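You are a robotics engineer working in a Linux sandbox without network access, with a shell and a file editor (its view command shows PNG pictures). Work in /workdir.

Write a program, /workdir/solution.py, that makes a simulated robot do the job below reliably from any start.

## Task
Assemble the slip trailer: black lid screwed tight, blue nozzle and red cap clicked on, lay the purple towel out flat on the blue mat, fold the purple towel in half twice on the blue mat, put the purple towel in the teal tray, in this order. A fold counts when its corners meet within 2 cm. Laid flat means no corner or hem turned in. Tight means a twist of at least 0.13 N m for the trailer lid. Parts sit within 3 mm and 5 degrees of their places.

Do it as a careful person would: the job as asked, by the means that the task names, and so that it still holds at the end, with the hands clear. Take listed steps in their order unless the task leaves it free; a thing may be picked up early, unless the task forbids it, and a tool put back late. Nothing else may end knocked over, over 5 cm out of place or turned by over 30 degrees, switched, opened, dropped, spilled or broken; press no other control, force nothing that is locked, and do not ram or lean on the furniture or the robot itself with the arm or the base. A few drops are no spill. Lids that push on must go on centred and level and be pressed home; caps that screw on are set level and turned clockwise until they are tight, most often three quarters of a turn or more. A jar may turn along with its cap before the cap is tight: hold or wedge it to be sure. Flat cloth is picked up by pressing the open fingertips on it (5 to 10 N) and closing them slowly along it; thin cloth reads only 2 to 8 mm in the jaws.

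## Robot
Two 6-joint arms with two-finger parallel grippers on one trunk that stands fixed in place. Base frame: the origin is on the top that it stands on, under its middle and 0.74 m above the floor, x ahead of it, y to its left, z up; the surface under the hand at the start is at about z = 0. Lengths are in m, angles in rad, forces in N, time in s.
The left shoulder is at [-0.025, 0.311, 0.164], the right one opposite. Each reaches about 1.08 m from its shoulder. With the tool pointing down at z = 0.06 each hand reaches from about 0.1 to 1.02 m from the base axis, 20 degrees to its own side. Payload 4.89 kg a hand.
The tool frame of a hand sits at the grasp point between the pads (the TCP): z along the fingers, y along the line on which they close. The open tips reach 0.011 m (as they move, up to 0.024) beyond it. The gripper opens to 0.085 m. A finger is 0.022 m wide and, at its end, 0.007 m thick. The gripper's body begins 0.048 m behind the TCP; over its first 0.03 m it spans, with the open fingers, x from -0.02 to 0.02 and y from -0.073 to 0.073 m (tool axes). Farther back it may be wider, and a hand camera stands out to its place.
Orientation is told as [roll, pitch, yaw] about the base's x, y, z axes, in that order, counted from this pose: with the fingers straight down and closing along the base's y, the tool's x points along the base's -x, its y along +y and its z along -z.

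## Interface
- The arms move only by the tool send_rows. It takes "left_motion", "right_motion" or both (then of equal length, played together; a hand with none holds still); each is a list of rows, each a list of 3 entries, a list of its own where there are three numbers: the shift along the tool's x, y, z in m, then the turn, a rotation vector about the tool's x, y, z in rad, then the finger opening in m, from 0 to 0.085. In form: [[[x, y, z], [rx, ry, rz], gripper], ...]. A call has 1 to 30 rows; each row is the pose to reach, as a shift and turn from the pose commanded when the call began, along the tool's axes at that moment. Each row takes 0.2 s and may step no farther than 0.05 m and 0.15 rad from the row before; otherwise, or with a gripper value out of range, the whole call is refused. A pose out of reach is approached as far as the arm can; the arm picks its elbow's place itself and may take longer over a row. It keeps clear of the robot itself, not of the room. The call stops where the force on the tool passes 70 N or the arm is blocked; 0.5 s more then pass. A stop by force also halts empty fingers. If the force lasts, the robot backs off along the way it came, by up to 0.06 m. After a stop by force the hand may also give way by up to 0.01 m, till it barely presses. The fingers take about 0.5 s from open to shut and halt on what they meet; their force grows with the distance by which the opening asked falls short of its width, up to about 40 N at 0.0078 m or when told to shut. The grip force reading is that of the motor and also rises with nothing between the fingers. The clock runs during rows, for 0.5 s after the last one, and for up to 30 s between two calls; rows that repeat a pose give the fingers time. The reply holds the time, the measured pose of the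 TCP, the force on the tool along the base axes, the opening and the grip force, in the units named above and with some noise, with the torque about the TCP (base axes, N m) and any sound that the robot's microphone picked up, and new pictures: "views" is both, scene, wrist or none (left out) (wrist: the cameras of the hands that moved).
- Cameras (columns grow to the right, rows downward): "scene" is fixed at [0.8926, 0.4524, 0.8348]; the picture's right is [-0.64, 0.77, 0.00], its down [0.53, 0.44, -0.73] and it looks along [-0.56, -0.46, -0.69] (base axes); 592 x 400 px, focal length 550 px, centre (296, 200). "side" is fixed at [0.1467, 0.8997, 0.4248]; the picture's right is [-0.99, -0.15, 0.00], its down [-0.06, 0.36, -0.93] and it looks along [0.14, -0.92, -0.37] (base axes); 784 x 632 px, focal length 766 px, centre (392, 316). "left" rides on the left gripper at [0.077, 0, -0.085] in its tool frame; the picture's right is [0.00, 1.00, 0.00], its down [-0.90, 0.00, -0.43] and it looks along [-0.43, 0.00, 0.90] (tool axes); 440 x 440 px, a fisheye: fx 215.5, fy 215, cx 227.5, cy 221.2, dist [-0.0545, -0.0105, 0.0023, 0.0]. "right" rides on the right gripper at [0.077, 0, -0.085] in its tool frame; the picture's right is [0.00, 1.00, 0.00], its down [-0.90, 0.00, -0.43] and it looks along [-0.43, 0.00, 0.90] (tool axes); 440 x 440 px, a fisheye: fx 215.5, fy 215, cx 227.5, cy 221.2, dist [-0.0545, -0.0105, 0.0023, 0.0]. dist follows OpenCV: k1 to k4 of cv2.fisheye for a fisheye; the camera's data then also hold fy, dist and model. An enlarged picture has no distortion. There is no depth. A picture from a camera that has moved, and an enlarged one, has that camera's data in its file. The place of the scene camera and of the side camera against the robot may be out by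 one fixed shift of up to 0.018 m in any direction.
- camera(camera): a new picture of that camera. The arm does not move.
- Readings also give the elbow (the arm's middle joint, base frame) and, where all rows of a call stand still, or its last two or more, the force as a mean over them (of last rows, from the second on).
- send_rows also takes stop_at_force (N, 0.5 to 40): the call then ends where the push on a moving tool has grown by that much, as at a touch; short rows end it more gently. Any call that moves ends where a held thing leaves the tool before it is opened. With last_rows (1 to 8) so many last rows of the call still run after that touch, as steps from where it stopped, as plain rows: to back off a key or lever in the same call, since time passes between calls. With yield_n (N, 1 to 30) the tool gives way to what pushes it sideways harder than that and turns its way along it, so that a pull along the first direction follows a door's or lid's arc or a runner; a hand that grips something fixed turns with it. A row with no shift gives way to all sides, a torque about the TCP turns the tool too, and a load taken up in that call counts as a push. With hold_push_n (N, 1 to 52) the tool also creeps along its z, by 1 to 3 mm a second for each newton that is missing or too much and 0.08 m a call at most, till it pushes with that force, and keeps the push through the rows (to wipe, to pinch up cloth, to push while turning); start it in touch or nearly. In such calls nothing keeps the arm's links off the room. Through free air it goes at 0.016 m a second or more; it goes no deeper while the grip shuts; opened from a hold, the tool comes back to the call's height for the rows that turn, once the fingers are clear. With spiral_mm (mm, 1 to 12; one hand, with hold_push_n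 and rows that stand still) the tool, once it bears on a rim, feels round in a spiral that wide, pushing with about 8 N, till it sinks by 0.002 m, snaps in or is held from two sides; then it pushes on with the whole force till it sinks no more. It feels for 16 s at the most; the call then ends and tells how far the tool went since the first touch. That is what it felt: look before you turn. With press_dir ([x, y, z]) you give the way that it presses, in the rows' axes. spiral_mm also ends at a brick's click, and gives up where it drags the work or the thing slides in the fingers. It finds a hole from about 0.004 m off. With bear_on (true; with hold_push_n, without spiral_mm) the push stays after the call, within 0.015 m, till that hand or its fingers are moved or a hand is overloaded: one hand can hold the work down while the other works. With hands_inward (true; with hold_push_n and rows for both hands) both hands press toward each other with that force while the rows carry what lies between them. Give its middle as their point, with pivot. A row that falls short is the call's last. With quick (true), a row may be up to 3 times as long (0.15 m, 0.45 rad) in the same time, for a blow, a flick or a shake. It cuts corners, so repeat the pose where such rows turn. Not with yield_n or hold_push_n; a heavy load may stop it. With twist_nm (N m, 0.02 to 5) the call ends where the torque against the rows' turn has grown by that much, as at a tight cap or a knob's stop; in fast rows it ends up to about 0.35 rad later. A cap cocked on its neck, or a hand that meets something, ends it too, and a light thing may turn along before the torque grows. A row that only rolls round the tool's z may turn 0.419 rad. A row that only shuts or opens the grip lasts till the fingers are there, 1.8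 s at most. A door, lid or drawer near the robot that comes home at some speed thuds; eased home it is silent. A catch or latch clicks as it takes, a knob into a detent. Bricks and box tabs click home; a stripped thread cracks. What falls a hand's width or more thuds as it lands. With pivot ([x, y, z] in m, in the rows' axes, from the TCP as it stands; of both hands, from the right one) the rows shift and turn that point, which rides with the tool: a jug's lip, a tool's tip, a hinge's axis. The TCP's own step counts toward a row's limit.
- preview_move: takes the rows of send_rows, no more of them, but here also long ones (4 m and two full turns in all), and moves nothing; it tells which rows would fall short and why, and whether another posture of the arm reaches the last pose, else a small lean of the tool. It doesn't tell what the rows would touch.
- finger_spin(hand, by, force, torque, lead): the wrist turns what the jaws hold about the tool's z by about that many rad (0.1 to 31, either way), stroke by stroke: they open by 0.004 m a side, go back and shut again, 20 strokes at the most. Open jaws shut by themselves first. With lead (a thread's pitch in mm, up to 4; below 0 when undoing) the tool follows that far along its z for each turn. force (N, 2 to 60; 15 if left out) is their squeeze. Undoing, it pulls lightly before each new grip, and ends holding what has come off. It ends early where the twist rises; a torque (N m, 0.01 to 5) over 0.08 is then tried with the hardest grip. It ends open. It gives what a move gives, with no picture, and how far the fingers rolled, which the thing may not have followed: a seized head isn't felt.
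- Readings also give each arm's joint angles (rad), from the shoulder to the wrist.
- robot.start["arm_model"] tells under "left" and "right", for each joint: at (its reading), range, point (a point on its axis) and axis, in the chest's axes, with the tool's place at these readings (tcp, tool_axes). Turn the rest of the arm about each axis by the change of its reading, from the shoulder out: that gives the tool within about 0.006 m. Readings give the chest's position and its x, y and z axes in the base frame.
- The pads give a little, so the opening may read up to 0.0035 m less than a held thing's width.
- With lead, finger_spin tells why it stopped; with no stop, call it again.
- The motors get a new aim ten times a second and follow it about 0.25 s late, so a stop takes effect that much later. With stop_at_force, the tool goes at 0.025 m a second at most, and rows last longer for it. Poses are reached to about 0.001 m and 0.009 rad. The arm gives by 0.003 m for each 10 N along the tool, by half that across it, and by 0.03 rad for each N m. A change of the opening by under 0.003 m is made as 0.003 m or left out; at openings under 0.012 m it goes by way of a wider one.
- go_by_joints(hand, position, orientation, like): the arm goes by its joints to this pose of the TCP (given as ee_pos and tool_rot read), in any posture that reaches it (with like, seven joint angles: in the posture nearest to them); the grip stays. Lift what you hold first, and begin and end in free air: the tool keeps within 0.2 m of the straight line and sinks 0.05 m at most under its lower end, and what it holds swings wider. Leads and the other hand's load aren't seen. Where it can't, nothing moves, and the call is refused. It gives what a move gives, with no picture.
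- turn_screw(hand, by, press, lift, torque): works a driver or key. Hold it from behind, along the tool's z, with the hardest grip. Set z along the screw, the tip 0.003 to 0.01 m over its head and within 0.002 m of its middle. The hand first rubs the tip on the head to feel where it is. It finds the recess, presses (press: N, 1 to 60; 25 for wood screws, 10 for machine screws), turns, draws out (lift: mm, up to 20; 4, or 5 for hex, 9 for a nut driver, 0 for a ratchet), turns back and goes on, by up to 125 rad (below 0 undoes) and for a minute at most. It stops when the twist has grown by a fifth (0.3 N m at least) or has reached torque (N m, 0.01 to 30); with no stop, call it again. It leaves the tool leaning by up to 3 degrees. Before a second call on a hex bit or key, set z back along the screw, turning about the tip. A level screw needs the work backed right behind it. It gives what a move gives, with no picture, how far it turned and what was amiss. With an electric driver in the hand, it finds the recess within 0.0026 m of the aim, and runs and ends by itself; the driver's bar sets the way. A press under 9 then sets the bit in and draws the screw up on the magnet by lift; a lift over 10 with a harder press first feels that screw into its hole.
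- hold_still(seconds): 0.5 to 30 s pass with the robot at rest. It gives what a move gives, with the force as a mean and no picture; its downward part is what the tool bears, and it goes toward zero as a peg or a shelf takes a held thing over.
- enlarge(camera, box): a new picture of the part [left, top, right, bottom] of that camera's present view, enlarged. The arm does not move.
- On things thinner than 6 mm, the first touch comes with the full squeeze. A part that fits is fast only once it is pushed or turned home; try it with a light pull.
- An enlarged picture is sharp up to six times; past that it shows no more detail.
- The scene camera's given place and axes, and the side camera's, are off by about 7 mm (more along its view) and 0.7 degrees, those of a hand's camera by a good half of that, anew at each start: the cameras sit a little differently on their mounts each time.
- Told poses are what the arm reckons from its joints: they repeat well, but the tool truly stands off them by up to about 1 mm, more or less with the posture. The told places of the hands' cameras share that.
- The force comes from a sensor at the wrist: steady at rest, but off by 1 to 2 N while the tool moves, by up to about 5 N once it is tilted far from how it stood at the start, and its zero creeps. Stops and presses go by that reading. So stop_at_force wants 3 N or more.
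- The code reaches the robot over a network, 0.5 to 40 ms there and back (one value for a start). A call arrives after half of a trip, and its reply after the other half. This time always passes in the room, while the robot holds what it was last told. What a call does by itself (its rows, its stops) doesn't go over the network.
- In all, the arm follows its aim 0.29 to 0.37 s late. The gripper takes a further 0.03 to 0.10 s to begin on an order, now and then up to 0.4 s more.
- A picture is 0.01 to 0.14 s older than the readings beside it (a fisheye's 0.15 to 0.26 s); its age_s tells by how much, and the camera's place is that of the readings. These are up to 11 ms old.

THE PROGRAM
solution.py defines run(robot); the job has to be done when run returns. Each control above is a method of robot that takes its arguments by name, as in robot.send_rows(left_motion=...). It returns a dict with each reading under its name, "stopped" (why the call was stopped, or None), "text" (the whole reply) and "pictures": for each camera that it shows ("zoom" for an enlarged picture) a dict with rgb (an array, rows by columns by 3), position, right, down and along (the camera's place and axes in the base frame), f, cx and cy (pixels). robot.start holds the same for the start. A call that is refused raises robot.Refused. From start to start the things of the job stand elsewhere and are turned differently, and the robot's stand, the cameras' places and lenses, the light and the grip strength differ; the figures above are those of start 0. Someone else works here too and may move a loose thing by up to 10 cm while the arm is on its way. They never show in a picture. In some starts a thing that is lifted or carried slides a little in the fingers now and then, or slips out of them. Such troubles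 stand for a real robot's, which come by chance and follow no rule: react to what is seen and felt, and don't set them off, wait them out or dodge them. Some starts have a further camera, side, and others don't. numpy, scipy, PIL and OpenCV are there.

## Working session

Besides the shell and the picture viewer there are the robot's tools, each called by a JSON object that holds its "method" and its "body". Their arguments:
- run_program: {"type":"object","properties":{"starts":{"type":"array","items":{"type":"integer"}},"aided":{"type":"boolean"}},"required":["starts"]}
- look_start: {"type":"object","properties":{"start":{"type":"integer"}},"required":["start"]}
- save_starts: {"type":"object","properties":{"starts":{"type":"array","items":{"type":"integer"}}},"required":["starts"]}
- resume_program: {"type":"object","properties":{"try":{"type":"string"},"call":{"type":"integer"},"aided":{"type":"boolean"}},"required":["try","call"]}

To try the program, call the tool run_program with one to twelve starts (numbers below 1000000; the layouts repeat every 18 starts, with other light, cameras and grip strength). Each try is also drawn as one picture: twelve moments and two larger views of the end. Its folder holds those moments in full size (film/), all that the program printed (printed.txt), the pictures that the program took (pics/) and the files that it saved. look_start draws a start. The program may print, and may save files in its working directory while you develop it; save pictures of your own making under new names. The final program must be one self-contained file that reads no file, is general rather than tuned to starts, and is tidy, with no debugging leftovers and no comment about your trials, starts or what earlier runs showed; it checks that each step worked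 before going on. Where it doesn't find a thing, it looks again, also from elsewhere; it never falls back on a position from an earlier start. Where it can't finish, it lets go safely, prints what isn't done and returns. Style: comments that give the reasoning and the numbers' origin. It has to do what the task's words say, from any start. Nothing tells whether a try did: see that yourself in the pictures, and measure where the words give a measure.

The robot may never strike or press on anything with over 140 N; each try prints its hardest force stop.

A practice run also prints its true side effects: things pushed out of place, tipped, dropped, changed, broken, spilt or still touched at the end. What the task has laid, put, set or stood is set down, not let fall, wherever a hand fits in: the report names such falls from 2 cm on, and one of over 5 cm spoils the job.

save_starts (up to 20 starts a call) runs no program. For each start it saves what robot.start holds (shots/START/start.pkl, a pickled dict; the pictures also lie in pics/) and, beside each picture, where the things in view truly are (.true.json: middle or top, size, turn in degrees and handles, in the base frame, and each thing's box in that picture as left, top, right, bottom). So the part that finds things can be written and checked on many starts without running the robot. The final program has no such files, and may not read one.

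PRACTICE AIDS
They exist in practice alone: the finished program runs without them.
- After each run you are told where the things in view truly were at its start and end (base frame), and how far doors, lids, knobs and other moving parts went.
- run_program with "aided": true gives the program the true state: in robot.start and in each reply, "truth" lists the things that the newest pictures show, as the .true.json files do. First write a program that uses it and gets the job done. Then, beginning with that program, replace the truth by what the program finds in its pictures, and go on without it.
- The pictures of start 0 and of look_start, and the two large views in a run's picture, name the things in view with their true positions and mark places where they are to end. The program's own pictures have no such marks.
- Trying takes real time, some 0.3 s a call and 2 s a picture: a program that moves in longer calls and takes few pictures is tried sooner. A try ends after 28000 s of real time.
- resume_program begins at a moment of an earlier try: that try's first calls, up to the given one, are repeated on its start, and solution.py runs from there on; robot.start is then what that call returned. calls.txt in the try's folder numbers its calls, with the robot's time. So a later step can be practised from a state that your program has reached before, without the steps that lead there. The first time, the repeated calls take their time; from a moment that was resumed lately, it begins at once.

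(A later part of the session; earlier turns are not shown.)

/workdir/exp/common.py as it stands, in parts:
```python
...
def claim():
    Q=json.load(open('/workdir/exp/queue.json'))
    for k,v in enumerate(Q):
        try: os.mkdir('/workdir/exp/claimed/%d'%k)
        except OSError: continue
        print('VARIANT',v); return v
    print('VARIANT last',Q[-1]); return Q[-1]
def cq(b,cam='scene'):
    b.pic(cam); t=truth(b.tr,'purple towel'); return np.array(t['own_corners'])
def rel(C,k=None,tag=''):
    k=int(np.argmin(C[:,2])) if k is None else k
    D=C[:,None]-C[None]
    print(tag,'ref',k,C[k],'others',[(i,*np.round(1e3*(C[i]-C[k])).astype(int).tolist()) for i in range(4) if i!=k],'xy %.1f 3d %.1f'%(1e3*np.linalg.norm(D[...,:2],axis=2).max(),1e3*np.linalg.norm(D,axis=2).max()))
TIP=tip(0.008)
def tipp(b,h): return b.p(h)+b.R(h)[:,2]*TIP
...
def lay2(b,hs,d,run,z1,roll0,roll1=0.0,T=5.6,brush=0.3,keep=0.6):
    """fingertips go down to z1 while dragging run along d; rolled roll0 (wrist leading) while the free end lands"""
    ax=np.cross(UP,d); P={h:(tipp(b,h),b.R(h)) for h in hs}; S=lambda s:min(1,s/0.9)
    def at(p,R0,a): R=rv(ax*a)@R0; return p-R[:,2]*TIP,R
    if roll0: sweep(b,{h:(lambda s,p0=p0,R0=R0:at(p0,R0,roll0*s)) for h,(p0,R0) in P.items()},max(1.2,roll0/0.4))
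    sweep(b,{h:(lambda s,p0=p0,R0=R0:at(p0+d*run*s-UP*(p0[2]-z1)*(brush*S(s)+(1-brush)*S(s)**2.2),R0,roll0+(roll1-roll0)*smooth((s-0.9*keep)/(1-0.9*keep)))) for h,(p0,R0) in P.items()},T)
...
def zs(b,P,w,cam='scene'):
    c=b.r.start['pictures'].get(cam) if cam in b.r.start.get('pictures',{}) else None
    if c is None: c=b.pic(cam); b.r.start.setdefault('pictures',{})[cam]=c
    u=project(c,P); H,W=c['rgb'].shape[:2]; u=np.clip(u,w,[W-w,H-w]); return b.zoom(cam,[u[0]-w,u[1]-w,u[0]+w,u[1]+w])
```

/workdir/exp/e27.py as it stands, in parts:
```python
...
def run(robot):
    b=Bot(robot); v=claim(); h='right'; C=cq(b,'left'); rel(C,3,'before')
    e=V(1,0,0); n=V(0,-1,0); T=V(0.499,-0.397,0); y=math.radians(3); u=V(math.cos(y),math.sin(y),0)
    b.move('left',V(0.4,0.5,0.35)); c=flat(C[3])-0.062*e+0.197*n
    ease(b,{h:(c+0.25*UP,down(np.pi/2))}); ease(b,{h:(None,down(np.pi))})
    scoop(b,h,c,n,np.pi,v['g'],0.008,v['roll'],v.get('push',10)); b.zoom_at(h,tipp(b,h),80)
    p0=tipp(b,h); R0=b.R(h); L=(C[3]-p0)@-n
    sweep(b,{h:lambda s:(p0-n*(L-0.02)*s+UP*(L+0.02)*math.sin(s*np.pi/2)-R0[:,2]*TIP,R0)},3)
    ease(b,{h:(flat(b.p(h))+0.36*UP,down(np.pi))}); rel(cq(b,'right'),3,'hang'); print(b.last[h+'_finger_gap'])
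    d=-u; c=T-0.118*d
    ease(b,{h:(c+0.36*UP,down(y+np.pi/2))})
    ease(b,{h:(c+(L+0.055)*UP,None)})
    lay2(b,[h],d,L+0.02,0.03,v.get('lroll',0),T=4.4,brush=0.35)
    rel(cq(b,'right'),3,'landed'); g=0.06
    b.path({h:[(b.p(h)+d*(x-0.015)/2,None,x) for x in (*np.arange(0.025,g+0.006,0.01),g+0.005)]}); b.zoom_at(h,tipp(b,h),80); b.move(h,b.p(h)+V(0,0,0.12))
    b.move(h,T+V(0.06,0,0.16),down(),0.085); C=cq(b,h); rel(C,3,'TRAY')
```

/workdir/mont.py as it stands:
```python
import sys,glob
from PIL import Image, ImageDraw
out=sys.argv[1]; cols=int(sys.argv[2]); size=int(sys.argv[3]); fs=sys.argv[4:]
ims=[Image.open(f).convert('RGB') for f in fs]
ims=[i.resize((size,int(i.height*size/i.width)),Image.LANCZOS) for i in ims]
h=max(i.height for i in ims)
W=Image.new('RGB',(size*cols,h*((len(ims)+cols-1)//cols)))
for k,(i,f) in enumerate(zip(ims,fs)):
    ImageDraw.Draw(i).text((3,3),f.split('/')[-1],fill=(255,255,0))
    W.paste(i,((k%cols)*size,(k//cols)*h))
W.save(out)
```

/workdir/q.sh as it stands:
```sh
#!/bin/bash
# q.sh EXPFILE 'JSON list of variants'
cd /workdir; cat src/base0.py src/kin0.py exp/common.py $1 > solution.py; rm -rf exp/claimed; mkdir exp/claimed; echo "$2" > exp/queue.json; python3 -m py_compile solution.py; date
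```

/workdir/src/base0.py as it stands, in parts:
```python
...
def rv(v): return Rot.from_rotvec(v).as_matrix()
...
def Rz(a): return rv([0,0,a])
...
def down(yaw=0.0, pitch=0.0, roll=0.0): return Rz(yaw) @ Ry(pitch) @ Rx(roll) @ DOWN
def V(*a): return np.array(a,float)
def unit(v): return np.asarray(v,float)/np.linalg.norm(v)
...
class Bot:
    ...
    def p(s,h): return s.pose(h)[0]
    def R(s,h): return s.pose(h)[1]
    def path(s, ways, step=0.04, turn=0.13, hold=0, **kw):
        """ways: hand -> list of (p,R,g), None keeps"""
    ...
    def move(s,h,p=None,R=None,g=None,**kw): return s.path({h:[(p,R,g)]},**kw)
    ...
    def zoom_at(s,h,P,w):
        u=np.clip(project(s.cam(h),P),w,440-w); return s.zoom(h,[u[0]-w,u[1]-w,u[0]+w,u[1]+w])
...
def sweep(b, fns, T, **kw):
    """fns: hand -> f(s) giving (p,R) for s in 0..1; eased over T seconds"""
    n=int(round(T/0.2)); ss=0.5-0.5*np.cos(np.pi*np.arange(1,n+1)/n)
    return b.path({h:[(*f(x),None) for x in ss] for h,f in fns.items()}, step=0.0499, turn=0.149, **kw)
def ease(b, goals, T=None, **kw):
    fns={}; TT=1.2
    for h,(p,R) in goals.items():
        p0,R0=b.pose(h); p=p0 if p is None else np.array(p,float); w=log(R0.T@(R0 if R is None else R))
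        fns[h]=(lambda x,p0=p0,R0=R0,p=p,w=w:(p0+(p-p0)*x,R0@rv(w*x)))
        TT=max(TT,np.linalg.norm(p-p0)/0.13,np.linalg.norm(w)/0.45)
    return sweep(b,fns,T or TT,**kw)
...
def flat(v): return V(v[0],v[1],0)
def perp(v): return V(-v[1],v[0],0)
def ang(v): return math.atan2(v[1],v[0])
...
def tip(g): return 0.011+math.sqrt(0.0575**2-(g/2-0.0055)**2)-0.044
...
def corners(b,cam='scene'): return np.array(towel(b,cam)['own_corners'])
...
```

View /workdir/v/m.png

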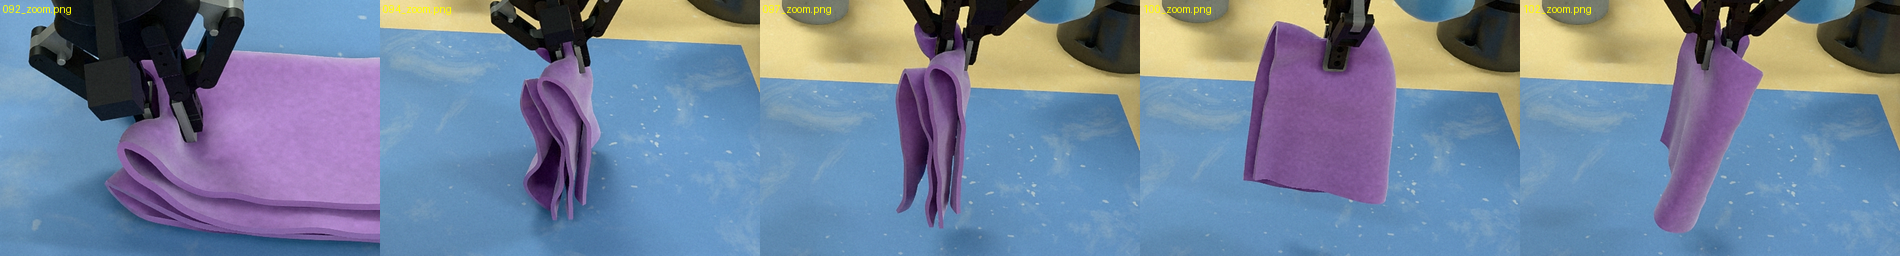

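```bash
cd /workdir && python3 - <<'E'
s=open('/workdir/exp/e27.py').read()
s=s.replace("; b.zoom_at(h,tipp(b,h),80)\n    p0","\n    p0").replace("b.zoom_at(h,tipp(b,h),80); ","")
s=s.replace("c=T-0.118*d","c=T-v['from']*d").replace("(L+0.055)*UP","(L+0.072)*UP").replace("lay2(b,[h],d,L+0.02,0.03,v.get('lroll',0),T=4.4,brush=0.35)","lay2(b,[h],d,v['from']+L-0.098,0.03,v.get('lroll',0),T=5,brush=0.4)")
s+="    zs(b,T+0.02*UP,90)\n"
open('/workdir/exp/e29.py','w').write(s)
E
./q.sh exp/e29.py '[{"g":0.07,"roll":0.33,"from":0.21},{"g":0.07,"roll":0.33,"from":0.11,"lroll":0.6},{"g":0.07,"roll":0.33,"from":0.19,"lroll":0.4}]'
```

```text
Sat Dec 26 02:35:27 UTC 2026
```

{"method": "resume_program", "body": {"try": "030_start11", "call": 60, "aided": true}}

```text
start 11: the program ran to its end; ended at 192 s after 20 calls; force stops 0; side effects: none; picture: runs/034_start11/film.png
truly, at the start (base frame, m): slip trailer bottle middle [0.305, -0.176, 0.042], turned -87.0 degrees; trailer lid middle [0.515, -0.187, 0.013], turned -126.0 degrees; trailer nozzle middle [0.213, -0.283, 0.007], turned -98.0 degrees; nozzle cap middle [0.462, -0.167, 0.008], turned 176.0 degrees; purple towel middle [0.3, 0.172, 0.021], its own corners [[0.219, 0.154, 0.003], [0.323, 0.248, 0.004], [0.432, 0.155, 0.003], [0.239, 0.074, 0.003]], 29% lying open; blue mat top [0.42, 0.125, 0.0], turned -90.0 degrees; teal tray top [0.499, -0.397, 0.004], turned -87.0 degrees; teal tray middle [0.499, -0.397, 0.02], turned 3.0 degrees
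truly, at the end (base frame, m): slip trailer bottle middle [0.305, -0.176, 0.042], turned -87.0 degrees; trailer lid middle [0.515, -0.187, 0.013], turned -126.0 degrees; trailer nozzle middle [0.213, -0.283, 0.007], turned -98.0 degrees; nozzle cap middle [0.462, -0.167, 0.008], turned 176.0 degrees; purple towel middle [0.516, -0.402, 0.016], its own corners [[0.603, -0.47, 0.027], [0.605, -0.473, 0.019], [0.602, -0.474, 0.01], [0.627, -0.444, 0.007]], 28% lying open; blue mat top [0.42, 0.125, 0.0], turned -90.0 degrees; teal tray top [0.499, -0.397, 0.004], turned -87.0 degrees; teal tray middle [0.499, -0.397, 0.02], turned 3.0 degrees; clay pat middle [0.86, -0.35, 0.134], turned -81.0 degrees; round sponge middle [0.87, -0.46, 0.134]; clay pat middle [0.86, -0.275, 0.134], turned -79.0 degrees; folded orange t-shirt middle [0.351, 0.55, 0.031], turned -89.0 degrees; folded orange t-shirt middle [0.35, 0.542, 0.01], turned -91.0 degrees; clay pat middle [0.86, -0.2, 0.134], turned -79.0 degrees; orange t-shirt middle [0.655, 0.575, 0.036], its own corners (two of the hem, then the upper outer ends) [[0.585, 0.573, 0.006], [0.647, 0.574, 0.006], [0.685, 0.479, 0.005], [0.598, 0.655, 0.009]], the middle of its top edge [0.74, 0.577, 0.007], 19% lying open; shirt basket middle [0.65, 0.57, 0.03], turned -90.0 degrees
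truly, parts that move: clay scale tare button slides from 0 (shut) to 2 (open) mm: -0 at the start, -0 to -0 on the way, -0 at the end
VARIANT {'g': 0.07, 'roll': 0.33, 'from': 0.21}
before ref 3 [0.507 0.146 0.003] others [(0, -3, -2, 23), (1, 12, 1, 15), (2, 11, 0, 7)] xy 15.3 3d 23.3
scoop touch 0.0015 gap 0.0105 tip [0.0008 0.0558 0.0103]
hang ref 3 [0.459 0.073 0.146] others [(0, 55, 64, 50), (1, 58, 51, 34), (2, 56, 42, 30)] xy 84.4 3d 98.1
0.0099
landed ref 3 [ 0.627 -0.444  0.007] others [(0, -24, -26, 20), (1, -22, -29, 12), (2, -25, -30, 3)] xy 39.1 3d 40.6
TRAY ref 3 [ 0.627 -0.444  0.007] others [(0, -24, -26, 20), (1, -22, -29, 12), (2, -25, -30, 3)] xy 39.1 3d 40.6
```

{"method": "resume_program", "body": {"try": "030_start11", "call": 60, "aided": true}}

```text
start 11: the program ran to its end; ended at 194 s after 21 calls; force stops 0; side effects: none; picture: runs/035_start11/film.png
truly, at the start (base frame, m): slip trailer bottle middle [0.305, -0.176, 0.042], turned -87.0 degrees; trailer lid middle [0.515, -0.187, 0.013], turned -126.0 degrees; trailer nozzle middle [0.213, -0.283, 0.007], turned -98.0 degrees; nozzle cap middle [0.462, -0.167, 0.008], turned 176.0 degrees; purple towel middle [0.3, 0.172, 0.021], its own corners [[0.219, 0.154, 0.003], [0.323, 0.248, 0.004], [0.432, 0.155, 0.003], [0.239, 0.074, 0.003]], 29% lying open; blue mat top [0.42, 0.125, 0.0], turned -90.0 degrees; teal tray top [0.499, -0.397, 0.004], turned -87.0 degrees; teal tray middle [0.499, -0.397, 0.02], turned 3.0 degrees
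truly, at the end (base frame, m): slip trailer bottle middle [0.305, -0.176, 0.042], turned -87.0 degrees; trailer lid middle [0.515, -0.187, 0.013], turned -126.0 degrees; trailer nozzle middle [0.213, -0.283, 0.007], turned -98.0 degrees; nozzle cap middle [0.462, -0.167, 0.008], turned 176.0 degrees; purple towel middle [0.51, -0.392, 0.018], its own corners [[0.593, -0.452, 0.023], [0.61, -0.453, 0.013], [0.605, -0.451, 0.007], [0.542, -0.377, 0.007]], 27% lying open; blue mat top [0.42, 0.125, 0.0], turned -90.0 degrees; teal tray top [0.499, -0.397, 0.004], turned -87.0 degrees; teal tray middle [0.499, -0.397, 0.02], turned 3.0 degrees; clay pat middle [0.86, -0.35, 0.134], turned -81.0 degrees; round sponge middle [0.87, -0.46, 0.134]; clay pat middle [0.86, -0.275, 0.134], turned -79.0 degrees; folded orange t-shirt middle [0.351, 0.55, 0.031], turned -89.0 degrees; folded orange t-shirt middle [0.35, 0.542, 0.01], turned -91.0 degrees; clay pat middle [0.86, -0.2, 0.134], turned -79.0 degrees; orange t-shirt middle [0.655, 0.575, 0.036], its own corners (two of the hem, then the upper outer ends) [[0.585, 0.573, 0.006], [0.647, 0.574, 0.006], [0.685, 0.479, 0.005], [0.598, 0.655, 0.009]], the middle of its top edge [0.74, 0.577, 0.007], 19% lying open; shirt basket middle [0.65, 0.57, 0.03], turned -90.0 degrees
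VARIANT {'g': 0.07, 'roll': 0.33, 'from': 0.11, 'lroll': 0.6}
before ref 3 [0.507 0.146 0.003] others [(0, -3, -2, 23), (1, 12, 1, 15), (2, 11, 0, 7)] xy 15.3 3d 23.3
scoop touch 0.0015 gap 0.0109 tip [0.0012 0.0561 0.0108]
hang ref 3 [0.478 0.083 0.159] others [(0, 30, 55, 38), (1, 36, 39, 20), (2, 30, 29, 15)] xy 62.6 3d 73.3
0.0092
landed ref 3 [ 0.542 -0.377  0.007] others [(0, 51, -75, 16), (1, 68, -76, 6), (2, 63, -74, 0)] xy 102.0 3d 102.2
TRAY ref 3 [ 0.542 -0.377  0.007] others [(0, 51, -75, 16), (1, 68, -76, 6), (2, 63, -74, 0)] xy 102.0 3d 102.2
```

{"method": "resume_program", "body": {"try": "030_start11", "call": 60, "aided": true}}

```text
start 11: the program ran to its end; ended at 194 s after 21 calls; force stops 0; side effects: none; picture: runs/036_start11/film.png
truly, at the start (base frame, m): slip trailer bottle middle [0.305, -0.176, 0.042], turned -87.0 degrees; trailer lid middle [0.515, -0.187, 0.013], turned -126.0 degrees; trailer nozzle middle [0.213, -0.283, 0.007], turned -98.0 degrees; nozzle cap middle [0.462, -0.167, 0.008], turned 176.0 degrees; purple towel middle [0.3, 0.172, 0.021], its own corners [[0.219, 0.154, 0.003], [0.323, 0.248, 0.004], [0.432, 0.155, 0.003], [0.239, 0.074, 0.003]], 29% lying open; blue mat top [0.42, 0.125, 0.0], turned -90.0 degrees; teal tray top [0.499, -0.397, 0.004], turned -87.0 degrees; teal tray middle [0.499, -0.397, 0.02], turned 3.0 degrees
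truly, at the end (base frame, m): slip trailer bottle middle [0.305, -0.176, 0.042], turned -87.0 degrees; trailer lid middle [0.515, -0.187, 0.013], turned -126.0 degrees; trailer nozzle middle [0.213, -0.283, 0.007], turned -98.0 degrees; nozzle cap middle [0.462, -0.167, 0.008], turned 176.0 degrees; purple towel middle [0.511, -0.395, 0.016], its own corners [[0.601, -0.45, 0.029], [0.611, -0.455, 0.019], [0.609, -0.457, 0.011], [0.62, -0.427, 0.007]], 27% lying open; blue mat top [0.42, 0.125, 0.0], turned -90.0 degrees; teal tray top [0.499, -0.397, 0.004], turned -87.0 degrees; teal tray middle [0.499, -0.397, 0.02], turned 3.0 degrees; clay pat middle [0.86, -0.35, 0.134], turned -81.0 degrees; round sponge middle [0.87, -0.46, 0.134]; clay pat middle [0.86, -0.275, 0.134], turned -79.0 degrees; folded orange t-shirt middle [0.351, 0.55, 0.031], turned -89.0 degrees; folded orange t-shirt middle [0.35, 0.542, 0.01], turned -91.0 degrees; clay pat middle [0.86, -0.2, 0.134], turned -79.0 degrees; orange t-shirt middle [0.655, 0.575, 0.036], its own corners (two of the hem, then the upper outer ends) [[0.585, 0.573, 0.006], [0.647, 0.574, 0.006], [0.685, 0.479, 0.005], [0.598, 0.655, 0.009]], the middle of its top edge [0.74, 0.577, 0.007], 19% lying open; shirt basket middle [0.65, 0.57, 0.03], turned -90.0 degrees
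truly, parts that move: clay scale tare button slides from 0 (shut) to 2 (open) mm: -0 at the start, -0 to -0 on the way, -0 at the end
VARIANT {'g': 0.07, 'roll': 0.33, 'from': 0.19, 'lroll': 0.4}
before ref 3 [0.507 0.146 0.003] others [(0, -3, -2, 23), (1, 12, 1, 15), (2, 11, 0, 7)] xy 15.3 3d 23.3
scoop touch 0.0013 gap 0.0122 tip [0.0012 0.0556 0.0097]
hang ref 3 [0.473 0.088 0.158] others [(0, 32, 50, 39), (1, 34, 39, 18), (2, 31, 29, 14)] xy 59.4 3d 71.0
0.0112
landed ref 3 [ 0.62  -0.427  0.007] others [(0, -19, -23, 22), (1, -9, -28, 13), (2, -11, -30, 4)] xy 32.0 3d 37.1
TRAY ref 3 [ 0.62  -0.427  0.007] others [(0, -19, -23, 22), (1, -9, -28, 12), (2, -11, -30, 4)] xy 32.0 3d 37.1
```

```bash
cd /workdir
cat > exp/e30.py <<'E'
def scoop(b,h,c,n,yaw,g,out,roll,push):
    ax=np.cross(UP,n); R=rv(ax*roll)@down(yaw); m=flat(c)+n*(out-g/2*math.cos(roll))
    P=lambda z:m+UP*(z+g/2*math.sin(roll))-R[:,2]*tip(g)
    b.path({h:[(P(0.12),R,g),(P(0.022),None,None)]})
    b.move(h,P(-0.01),R,stop_at_force=3,step=0.01); z0=(b.p(h)-P(0))[2]
    y=R[:,1]*np.sign(R[:,1]@n); y=unit(flat(y))*y@unit(flat(y))*0+y if False else y
    k=KEEP
    b.rel({h:[((-y*(1-k)-k*(n*(2*(y@n))-y))*(g-max(x,0.016))/2,x) for x in (g,g,*np.arange(g-0.006,0.0119,-0.006),0,0)]},hold_push_n=push)
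    print('scoop touch %.4f gap'%z0,b.last[h+'_finger_gap'],'tip',tipp(b,h)-flat(c))
def run(robot):
    global KEEP
    b=Bot(robot); v=claim(); h='right'; C=cq(b,'left'); KEEP=v.get('keep',0)
    T=V(0.499,-0.397,0); y=math.radians(3); u=V(math.cos(y),math.sin(y),0); roll=v['roll']
    b.move('left',V(0.4,0.55,0.35))
    if v['edge']=='y': n=V(0,1,0); yaw=0; c=flat(C[3])-v['side']*V(1,0,0)+0.002*n; L=0.2; d=u; lat=perp(u)*(0.06-v['side'])*-1; half=0.139; zc=V(0,0,0)
    else: n=V(1,0,0); yaw=-np.pi/2; c=flat(C[3])-v['side']*V(0,1,0)+0.013*n; L=0.14; d=-perp(u); lat=u*(0.1-v['side']); half=0.109
    ease(b,{h:(c+0.25*UP,down(yaw))})
    scoop(b,h,c,n,yaw,v['g'],0.006,roll,v.get('push',10)); zs(b,tipp(b,h)+0.02*UP,40); rel(cq(b,'right'),3,'gripped')
    p0=tipp(b,h); R0=b.R(h); L-=(c-p0)@n
    sweep(b,{h:lambda s:(p0-n*(L-0.03)*s+UP*(L+0.02)*math.sin(s*np.pi/2)-R0[:,2]*TIP,R0)},3)
    ease(b,{h:(flat(b.p(h))+0.34*UP,None)}); rel(cq(b,'right'),3,'hang'); zs(b,tipp(b,h)-0.07*UP,75)
    c=T+lat-(half-0.015)*d; R=Rz(ang(d)-ang(n))@R0
    ease(b,{h:(c+0.32*UP-R[:,2]*TIP,R)})
    ease(b,{h:(c+(L+0.04)*UP-R[:,2]*TIP,None)})
    lay2(b,[h],d,L+0.012,v.get('zl',0.016),0,T=4.4,brush=0.4)
    rel(cq(b,'right'),3,'landed'); g=v['g']; zs(b,tipp(b,h)+0.02*UP,50); p=b.p(h); y=R[:,1]*np.sign(R[:,1]@d)
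    b.path({h:[(p+(d*(y@d)-UP*y[2])*(x-0.015)/2,None,x) for x in (*np.arange(0.025,g+0.001,0.01),g)]}); b.move(h,b.p(h)+V(0,0,0.12)+0.03*d)
    b.move(h,T+V(0.06,0,0.16),down(),0.085); C=cq(b,h); rel(C,3,'TRAY'); print(d); zs(b,T+0.02*UP,90)
E
./q.sh exp/e30.py '[{"edge":"y","side":0.045,"g":0.06,"roll":0.4},{"edge":"x","side":0.06,"g":0.06,"roll":0.4},{"edge":"y","side":0.045,"g":0.05,"roll":0.65,"keep":0.5}]'
```

```text
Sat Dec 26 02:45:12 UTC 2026
```

{"method": "resume_program", "body": {"try": "030_start11", "call": 60, "aided": true}}

```text
start 11: the program ran to its end; ended at 187 s after 23 calls; force stops 0; side effects: none; picture: runs/037_start11/film.png
truly, at the start (base frame, m): slip trailer bottle middle [0.305, -0.176, 0.042], turned -87.0 degrees; trailer lid middle [0.515, -0.187, 0.013], turned -126.0 degrees; trailer nozzle middle [0.213, -0.283, 0.007], turned -98.0 degrees; nozzle cap middle [0.462, -0.167, 0.008], turned 176.0 degrees; purple towel middle [0.3, 0.172, 0.021], its own corners [[0.219, 0.154, 0.003], [0.323, 0.248, 0.004], [0.432, 0.155, 0.003], [0.239, 0.074, 0.003]], 29% lying open; blue mat top [0.42, 0.125, 0.0], turned -90.0 degrees; teal tray top [0.499, -0.397, 0.004], turned -87.0 degrees; teal tray middle [0.499, -0.397, 0.02], turned 3.0 degrees
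truly, at the end (base frame, m): slip trailer bottle middle [0.305, -0.176, 0.042], turned -87.0 degrees; trailer lid middle [0.515, -0.187, 0.013], turned -126.0 degrees; trailer nozzle middle [0.213, -0.283, 0.007], turned -98.0 degrees; nozzle cap middle [0.462, -0.167, 0.008], turned 176.0 degrees; purple towel middle [0.483, -0.4, 0.015], its own corners [[0.582, -0.447, 0.027], [0.583, -0.462, 0.021], [0.581, -0.46, 0.014], [0.581, -0.454, 0.007]], 27% lying open; blue mat top [0.42, 0.125, 0.0], turned -90.0 degrees; teal tray top [0.499, -0.397, 0.004], turned -87.0 degrees; teal tray middle [0.499, -0.397, 0.02], turned 3.0 degrees; clay pat middle [0.86, -0.35, 0.134], turned -81.0 degrees; round sponge middle [0.87, -0.46, 0.134]; folded orange t-shirt middle [0.351, 0.55, 0.031], turned -89.0 degrees; clay pat middle [0.86, -0.275, 0.134], turned -79.0 degrees; folded orange t-shirt middle [0.35, 0.542, 0.01], turned -91.0 degrees; clay pat middle [0.86, -0.2, 0.134], turned -79.0 degrees; orange t-shirt middle [0.655, 0.575, 0.036], its own corners (two of the hem, then the upper outer ends) [[0.585, 0.573, 0.006], [0.647, 0.574, 0.006], [0.685, 0.479, 0.005], [0.598, 0.655, 0.009]], the middle of its top edge [0.74, 0.577, 0.007], 19% lying open; shirt basket middle [0.65, 0.57, 0.03], turned -90.0 degrees
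VARIANT {'edge': 'y', 'side': 0.045, 'g': 0.06, 'roll': 0.4}
scoop touch 0.0019 gap 0.0133 tip [ 0.0001 -0.0456  0.0111]
gripped ref 3 [0.497 0.129 0.007] others [(0, 2, -25, 46), (1, 20, -19, 42), (2, 9, 3, 20)] xy 28.9 3d 52.4
hang ref 3 [0.499 0.002 0.314] others [(0, 0, -22, 45), (1, 17, -17, 42), (2, 10, 3, 18)] xy 26.9 3d 50.1
landed ref 3 [ 0.57  -0.445  0.015] others [(0, -22, 0, 45), (1, -15, -19, 40), (2, 2, -8, 21)] xy 25.3 3d 50.1
TRAY ref 3 [ 0.581 -0.454  0.007] others [(0, 1, 7, 20), (1, 2, -8, 14), (2, 0, -6, 7)] xy 15.0 3d 21.2
[0.9986 0.0523 0.    ]
```

{"method": "resume_program", "body": {"try": "030_start11", "call": 60, "aided": true}}

```text
start 11: the program ran to its end; ended at 189 s after 23 calls; force stops 0; side effects: none; picture: runs/038_start11/film.png
truly, at the start (base frame, m): slip trailer bottle middle [0.305, -0.176, 0.042], turned -87.0 degrees; trailer lid middle [0.515, -0.187, 0.013], turned -126.0 degrees; trailer nozzle middle [0.213, -0.283, 0.007], turned -98.0 degrees; nozzle cap middle [0.462, -0.167, 0.008], turned 176.0 degrees; purple towel middle [0.3, 0.172, 0.021], its own corners [[0.219, 0.154, 0.003], [0.323, 0.248, 0.004], [0.432, 0.155, 0.003], [0.239, 0.074, 0.003]], 29% lying open; blue mat top [0.42, 0.125, 0.0], turned -90.0 degrees; teal tray top [0.499, -0.397, 0.004], turned -87.0 degrees; teal tray middle [0.499, -0.397, 0.02], turned 3.0 degrees
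truly, at the end (base frame, m): slip trailer bottle middle [0.305, -0.176, 0.042], turned -87.0 degrees; trailer lid middle [0.515, -0.187, 0.013], turned -126.0 degrees; trailer nozzle middle [0.213, -0.283, 0.007], turned -98.0 degrees; nozzle cap middle [0.462, -0.167, 0.008], turned 176.0 degrees; purple towel middle [0.517, -0.364, 0.019], its own corners [[0.601, -0.426, 0.03], [0.597, -0.448, 0.013], [0.595, -0.448, 0.007], [0.596, -0.414, 0.007]], 27% lying open; blue mat top [0.42, 0.125, 0.0], turned -90.0 degrees; teal tray top [0.499, -0.397, 0.004], turned -87.0 degrees; teal tray middle [0.499, -0.397, 0.02], turned 3.0 degrees; clay pat middle [0.86, -0.35, 0.134], turned -81.0 degrees; round sponge middle [0.87, -0.46, 0.134]; folded orange t-shirt middle [0.351, 0.55, 0.031], turned -89.0 degrees; clay pat middle [0.86, -0.275, 0.134], turned -79.0 degrees; folded orange t-shirt middle [0.35, 0.542, 0.01], turned -91.0 degrees; clay pat middle [0.86, -0.2, 0.134], turned -79.0 degrees; orange t-shirt middle [0.655, 0.575, 0.036], its own corners (two of the hem, then the upper outer ends) [[0.585, 0.573, 0.006], [0.647, 0.574, 0.006], [0.685, 0.479, 0.005], [0.598, 0.655, 0.009]], the middle of its top edge [0.74, 0.577, 0.007], 19% lying open; shirt basket middle [0.65, 0.57, 0.03], turned -90.0 degrees
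VARIANT {'edge': 'x', 'side': 0.06, 'g': 0.06, 'roll': 0.4}
scoop touch 0.0016 gap 0.0122 tip [-0.0476 -0.0003  0.0114]
gripped ref 3 [0.503 0.134 0.003] others [(0, -31, 0, 52), (1, 5, -5, 25), (2, 5, -2, 16)] xy 36.3 3d 60.5
hang ref 3 [0.441 0.136 0.312] others [(0, -33, 0, 48), (1, 4, -8, 22), (2, 4, -7, 11)] xy 37.9 3d 58.2
landed ref 3 [ 0.592 -0.418  0.007] others [(0, 2, 8, 50), (1, -14, -23, 19), (2, -13, -23, 10)] xy 34.9 3d 52.8
TRAY ref 3 [ 0.596 -0.414  0.007] others [(0, 5, -12, 23), (1, 1, -34, 6), (2, -1, -34, 0)] xy 34.0 3d 34.5
[ 0.0523 -0.9986 -0.    ]
```

{"method": "resume_program", "body": {"try": "030_start11", "call": 60, "aided": true}}

```text
start 11: the program ran to its end; ended at 186 s after 23 calls; force stops 0; side effects: none; picture: runs/039_start11/film.png
truly, at the start (base frame, m): slip trailer bottle middle [0.305, -0.176, 0.042], turned -87.0 degrees; trailer lid middle [0.515, -0.187, 0.013], turned -126.0 degrees; trailer nozzle middle [0.213, -0.283, 0.007], turned -98.0 degrees; nozzle cap middle [0.462, -0.167, 0.008], turned 176.0 degrees; purple towel middle [0.3, 0.172, 0.021], its own corners [[0.219, 0.154, 0.003], [0.323, 0.248, 0.004], [0.432, 0.155, 0.003], [0.239, 0.074, 0.003]], 29% lying open; blue mat top [0.42, 0.125, 0.0], turned -90.0 degrees; teal tray top [0.499, -0.397, 0.004], turned -87.0 degrees; teal tray middle [0.499, -0.397, 0.02], turned 3.0 degrees
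truly, at the end (base frame, m): slip trailer bottle middle [0.305, -0.176, 0.042], turned -87.0 degrees; trailer lid middle [0.515, -0.187, 0.013], turned -126.0 degrees; trailer nozzle middle [0.213, -0.283, 0.007], turned -98.0 degrees; nozzle cap middle [0.462, -0.167, 0.008], turned 176.0 degrees; purple towel middle [0.502, -0.404, 0.016], its own corners [[0.591, -0.457, 0.027], [0.593, -0.471, 0.02], [0.588, -0.47, 0.013], [0.593, -0.459, 0.007]], 27% lying open; blue mat top [0.42, 0.125, 0.0], turned -90.0 degrees; teal tray top [0.512, -0.397, 0.004], turned -87.0 degrees; teal tray middle [0.512, -0.397, 0.02], turned 3.0 degrees; clay pat middle [0.86, -0.35, 0.134], turned -81.0 degrees; round sponge middle [0.87, -0.46, 0.134]; folded orange t-shirt middle [0.351, 0.55, 0.031], turned -89.0 degrees; clay pat middle [0.86, -0.275, 0.134], turned -79.0 degrees; folded orange t-shirt middle [0.35, 0.542, 0.01], turned -91.0 degrees; clay pat middle [0.86, -0.2, 0.134], turned -79.0 degrees; orange t-shirt middle [0.655, 0.575, 0.036], its own corners (two of the hem, then the upper outer ends) [[0.585, 0.573, 0.006], [0.647, 0.574, 0.006], [0.685, 0.479, 0.005], [0.598, 0.655, 0.009]], the middle of its top edge [0.74, 0.577, 0.007], 19% lying open; shirt basket middle [0.65, 0.57, 0.03], turned -90.0 degrees
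VARIANT {'edge': 'y', 'side': 0.045, 'g': 0.05, 'roll': 0.65, 'keep': 0.5}
scoop touch 0.0028 gap 0.0082 tip [ 0.0006 -0.0329  0.0129]
gripped ref 3 [0.499 0.134 0.006] others [(0, 4, -4, 22), (1, 15, 2, 19), (2, 13, 2, 7)] xy 15.1 3d 24.3
hang ref 3 [0.495 0.    0.319] others [(0, 11, -17, 23), (1, 23, -14, 18), (2, 18, -3, 6)] xy 26.9 3d 32.4
landed ref 3 [ 0.575 -0.451  0.007] others [(0, -5, 1, 29), (1, 2, -10, 20), (2, -2, -12, 8)] xy 13.3 3d 29.4
TRAY ref 3 [ 0.593 -0.459  0.007] others [(0, -2, 2, 20), (1, 0, -12, 13), (2, -5, -11, 6)] xy 14.1 3d 20.2
[0.9986 0.0523 0.    ]
```

```bash
cd /workdir; python3 mont.py v/m.png 4 400 $(for r in $(ls -d runs/* | tail -3); do ls $r/pics/*_zoom.png | sort | tail -4; done)
```

```text
(no output)
```

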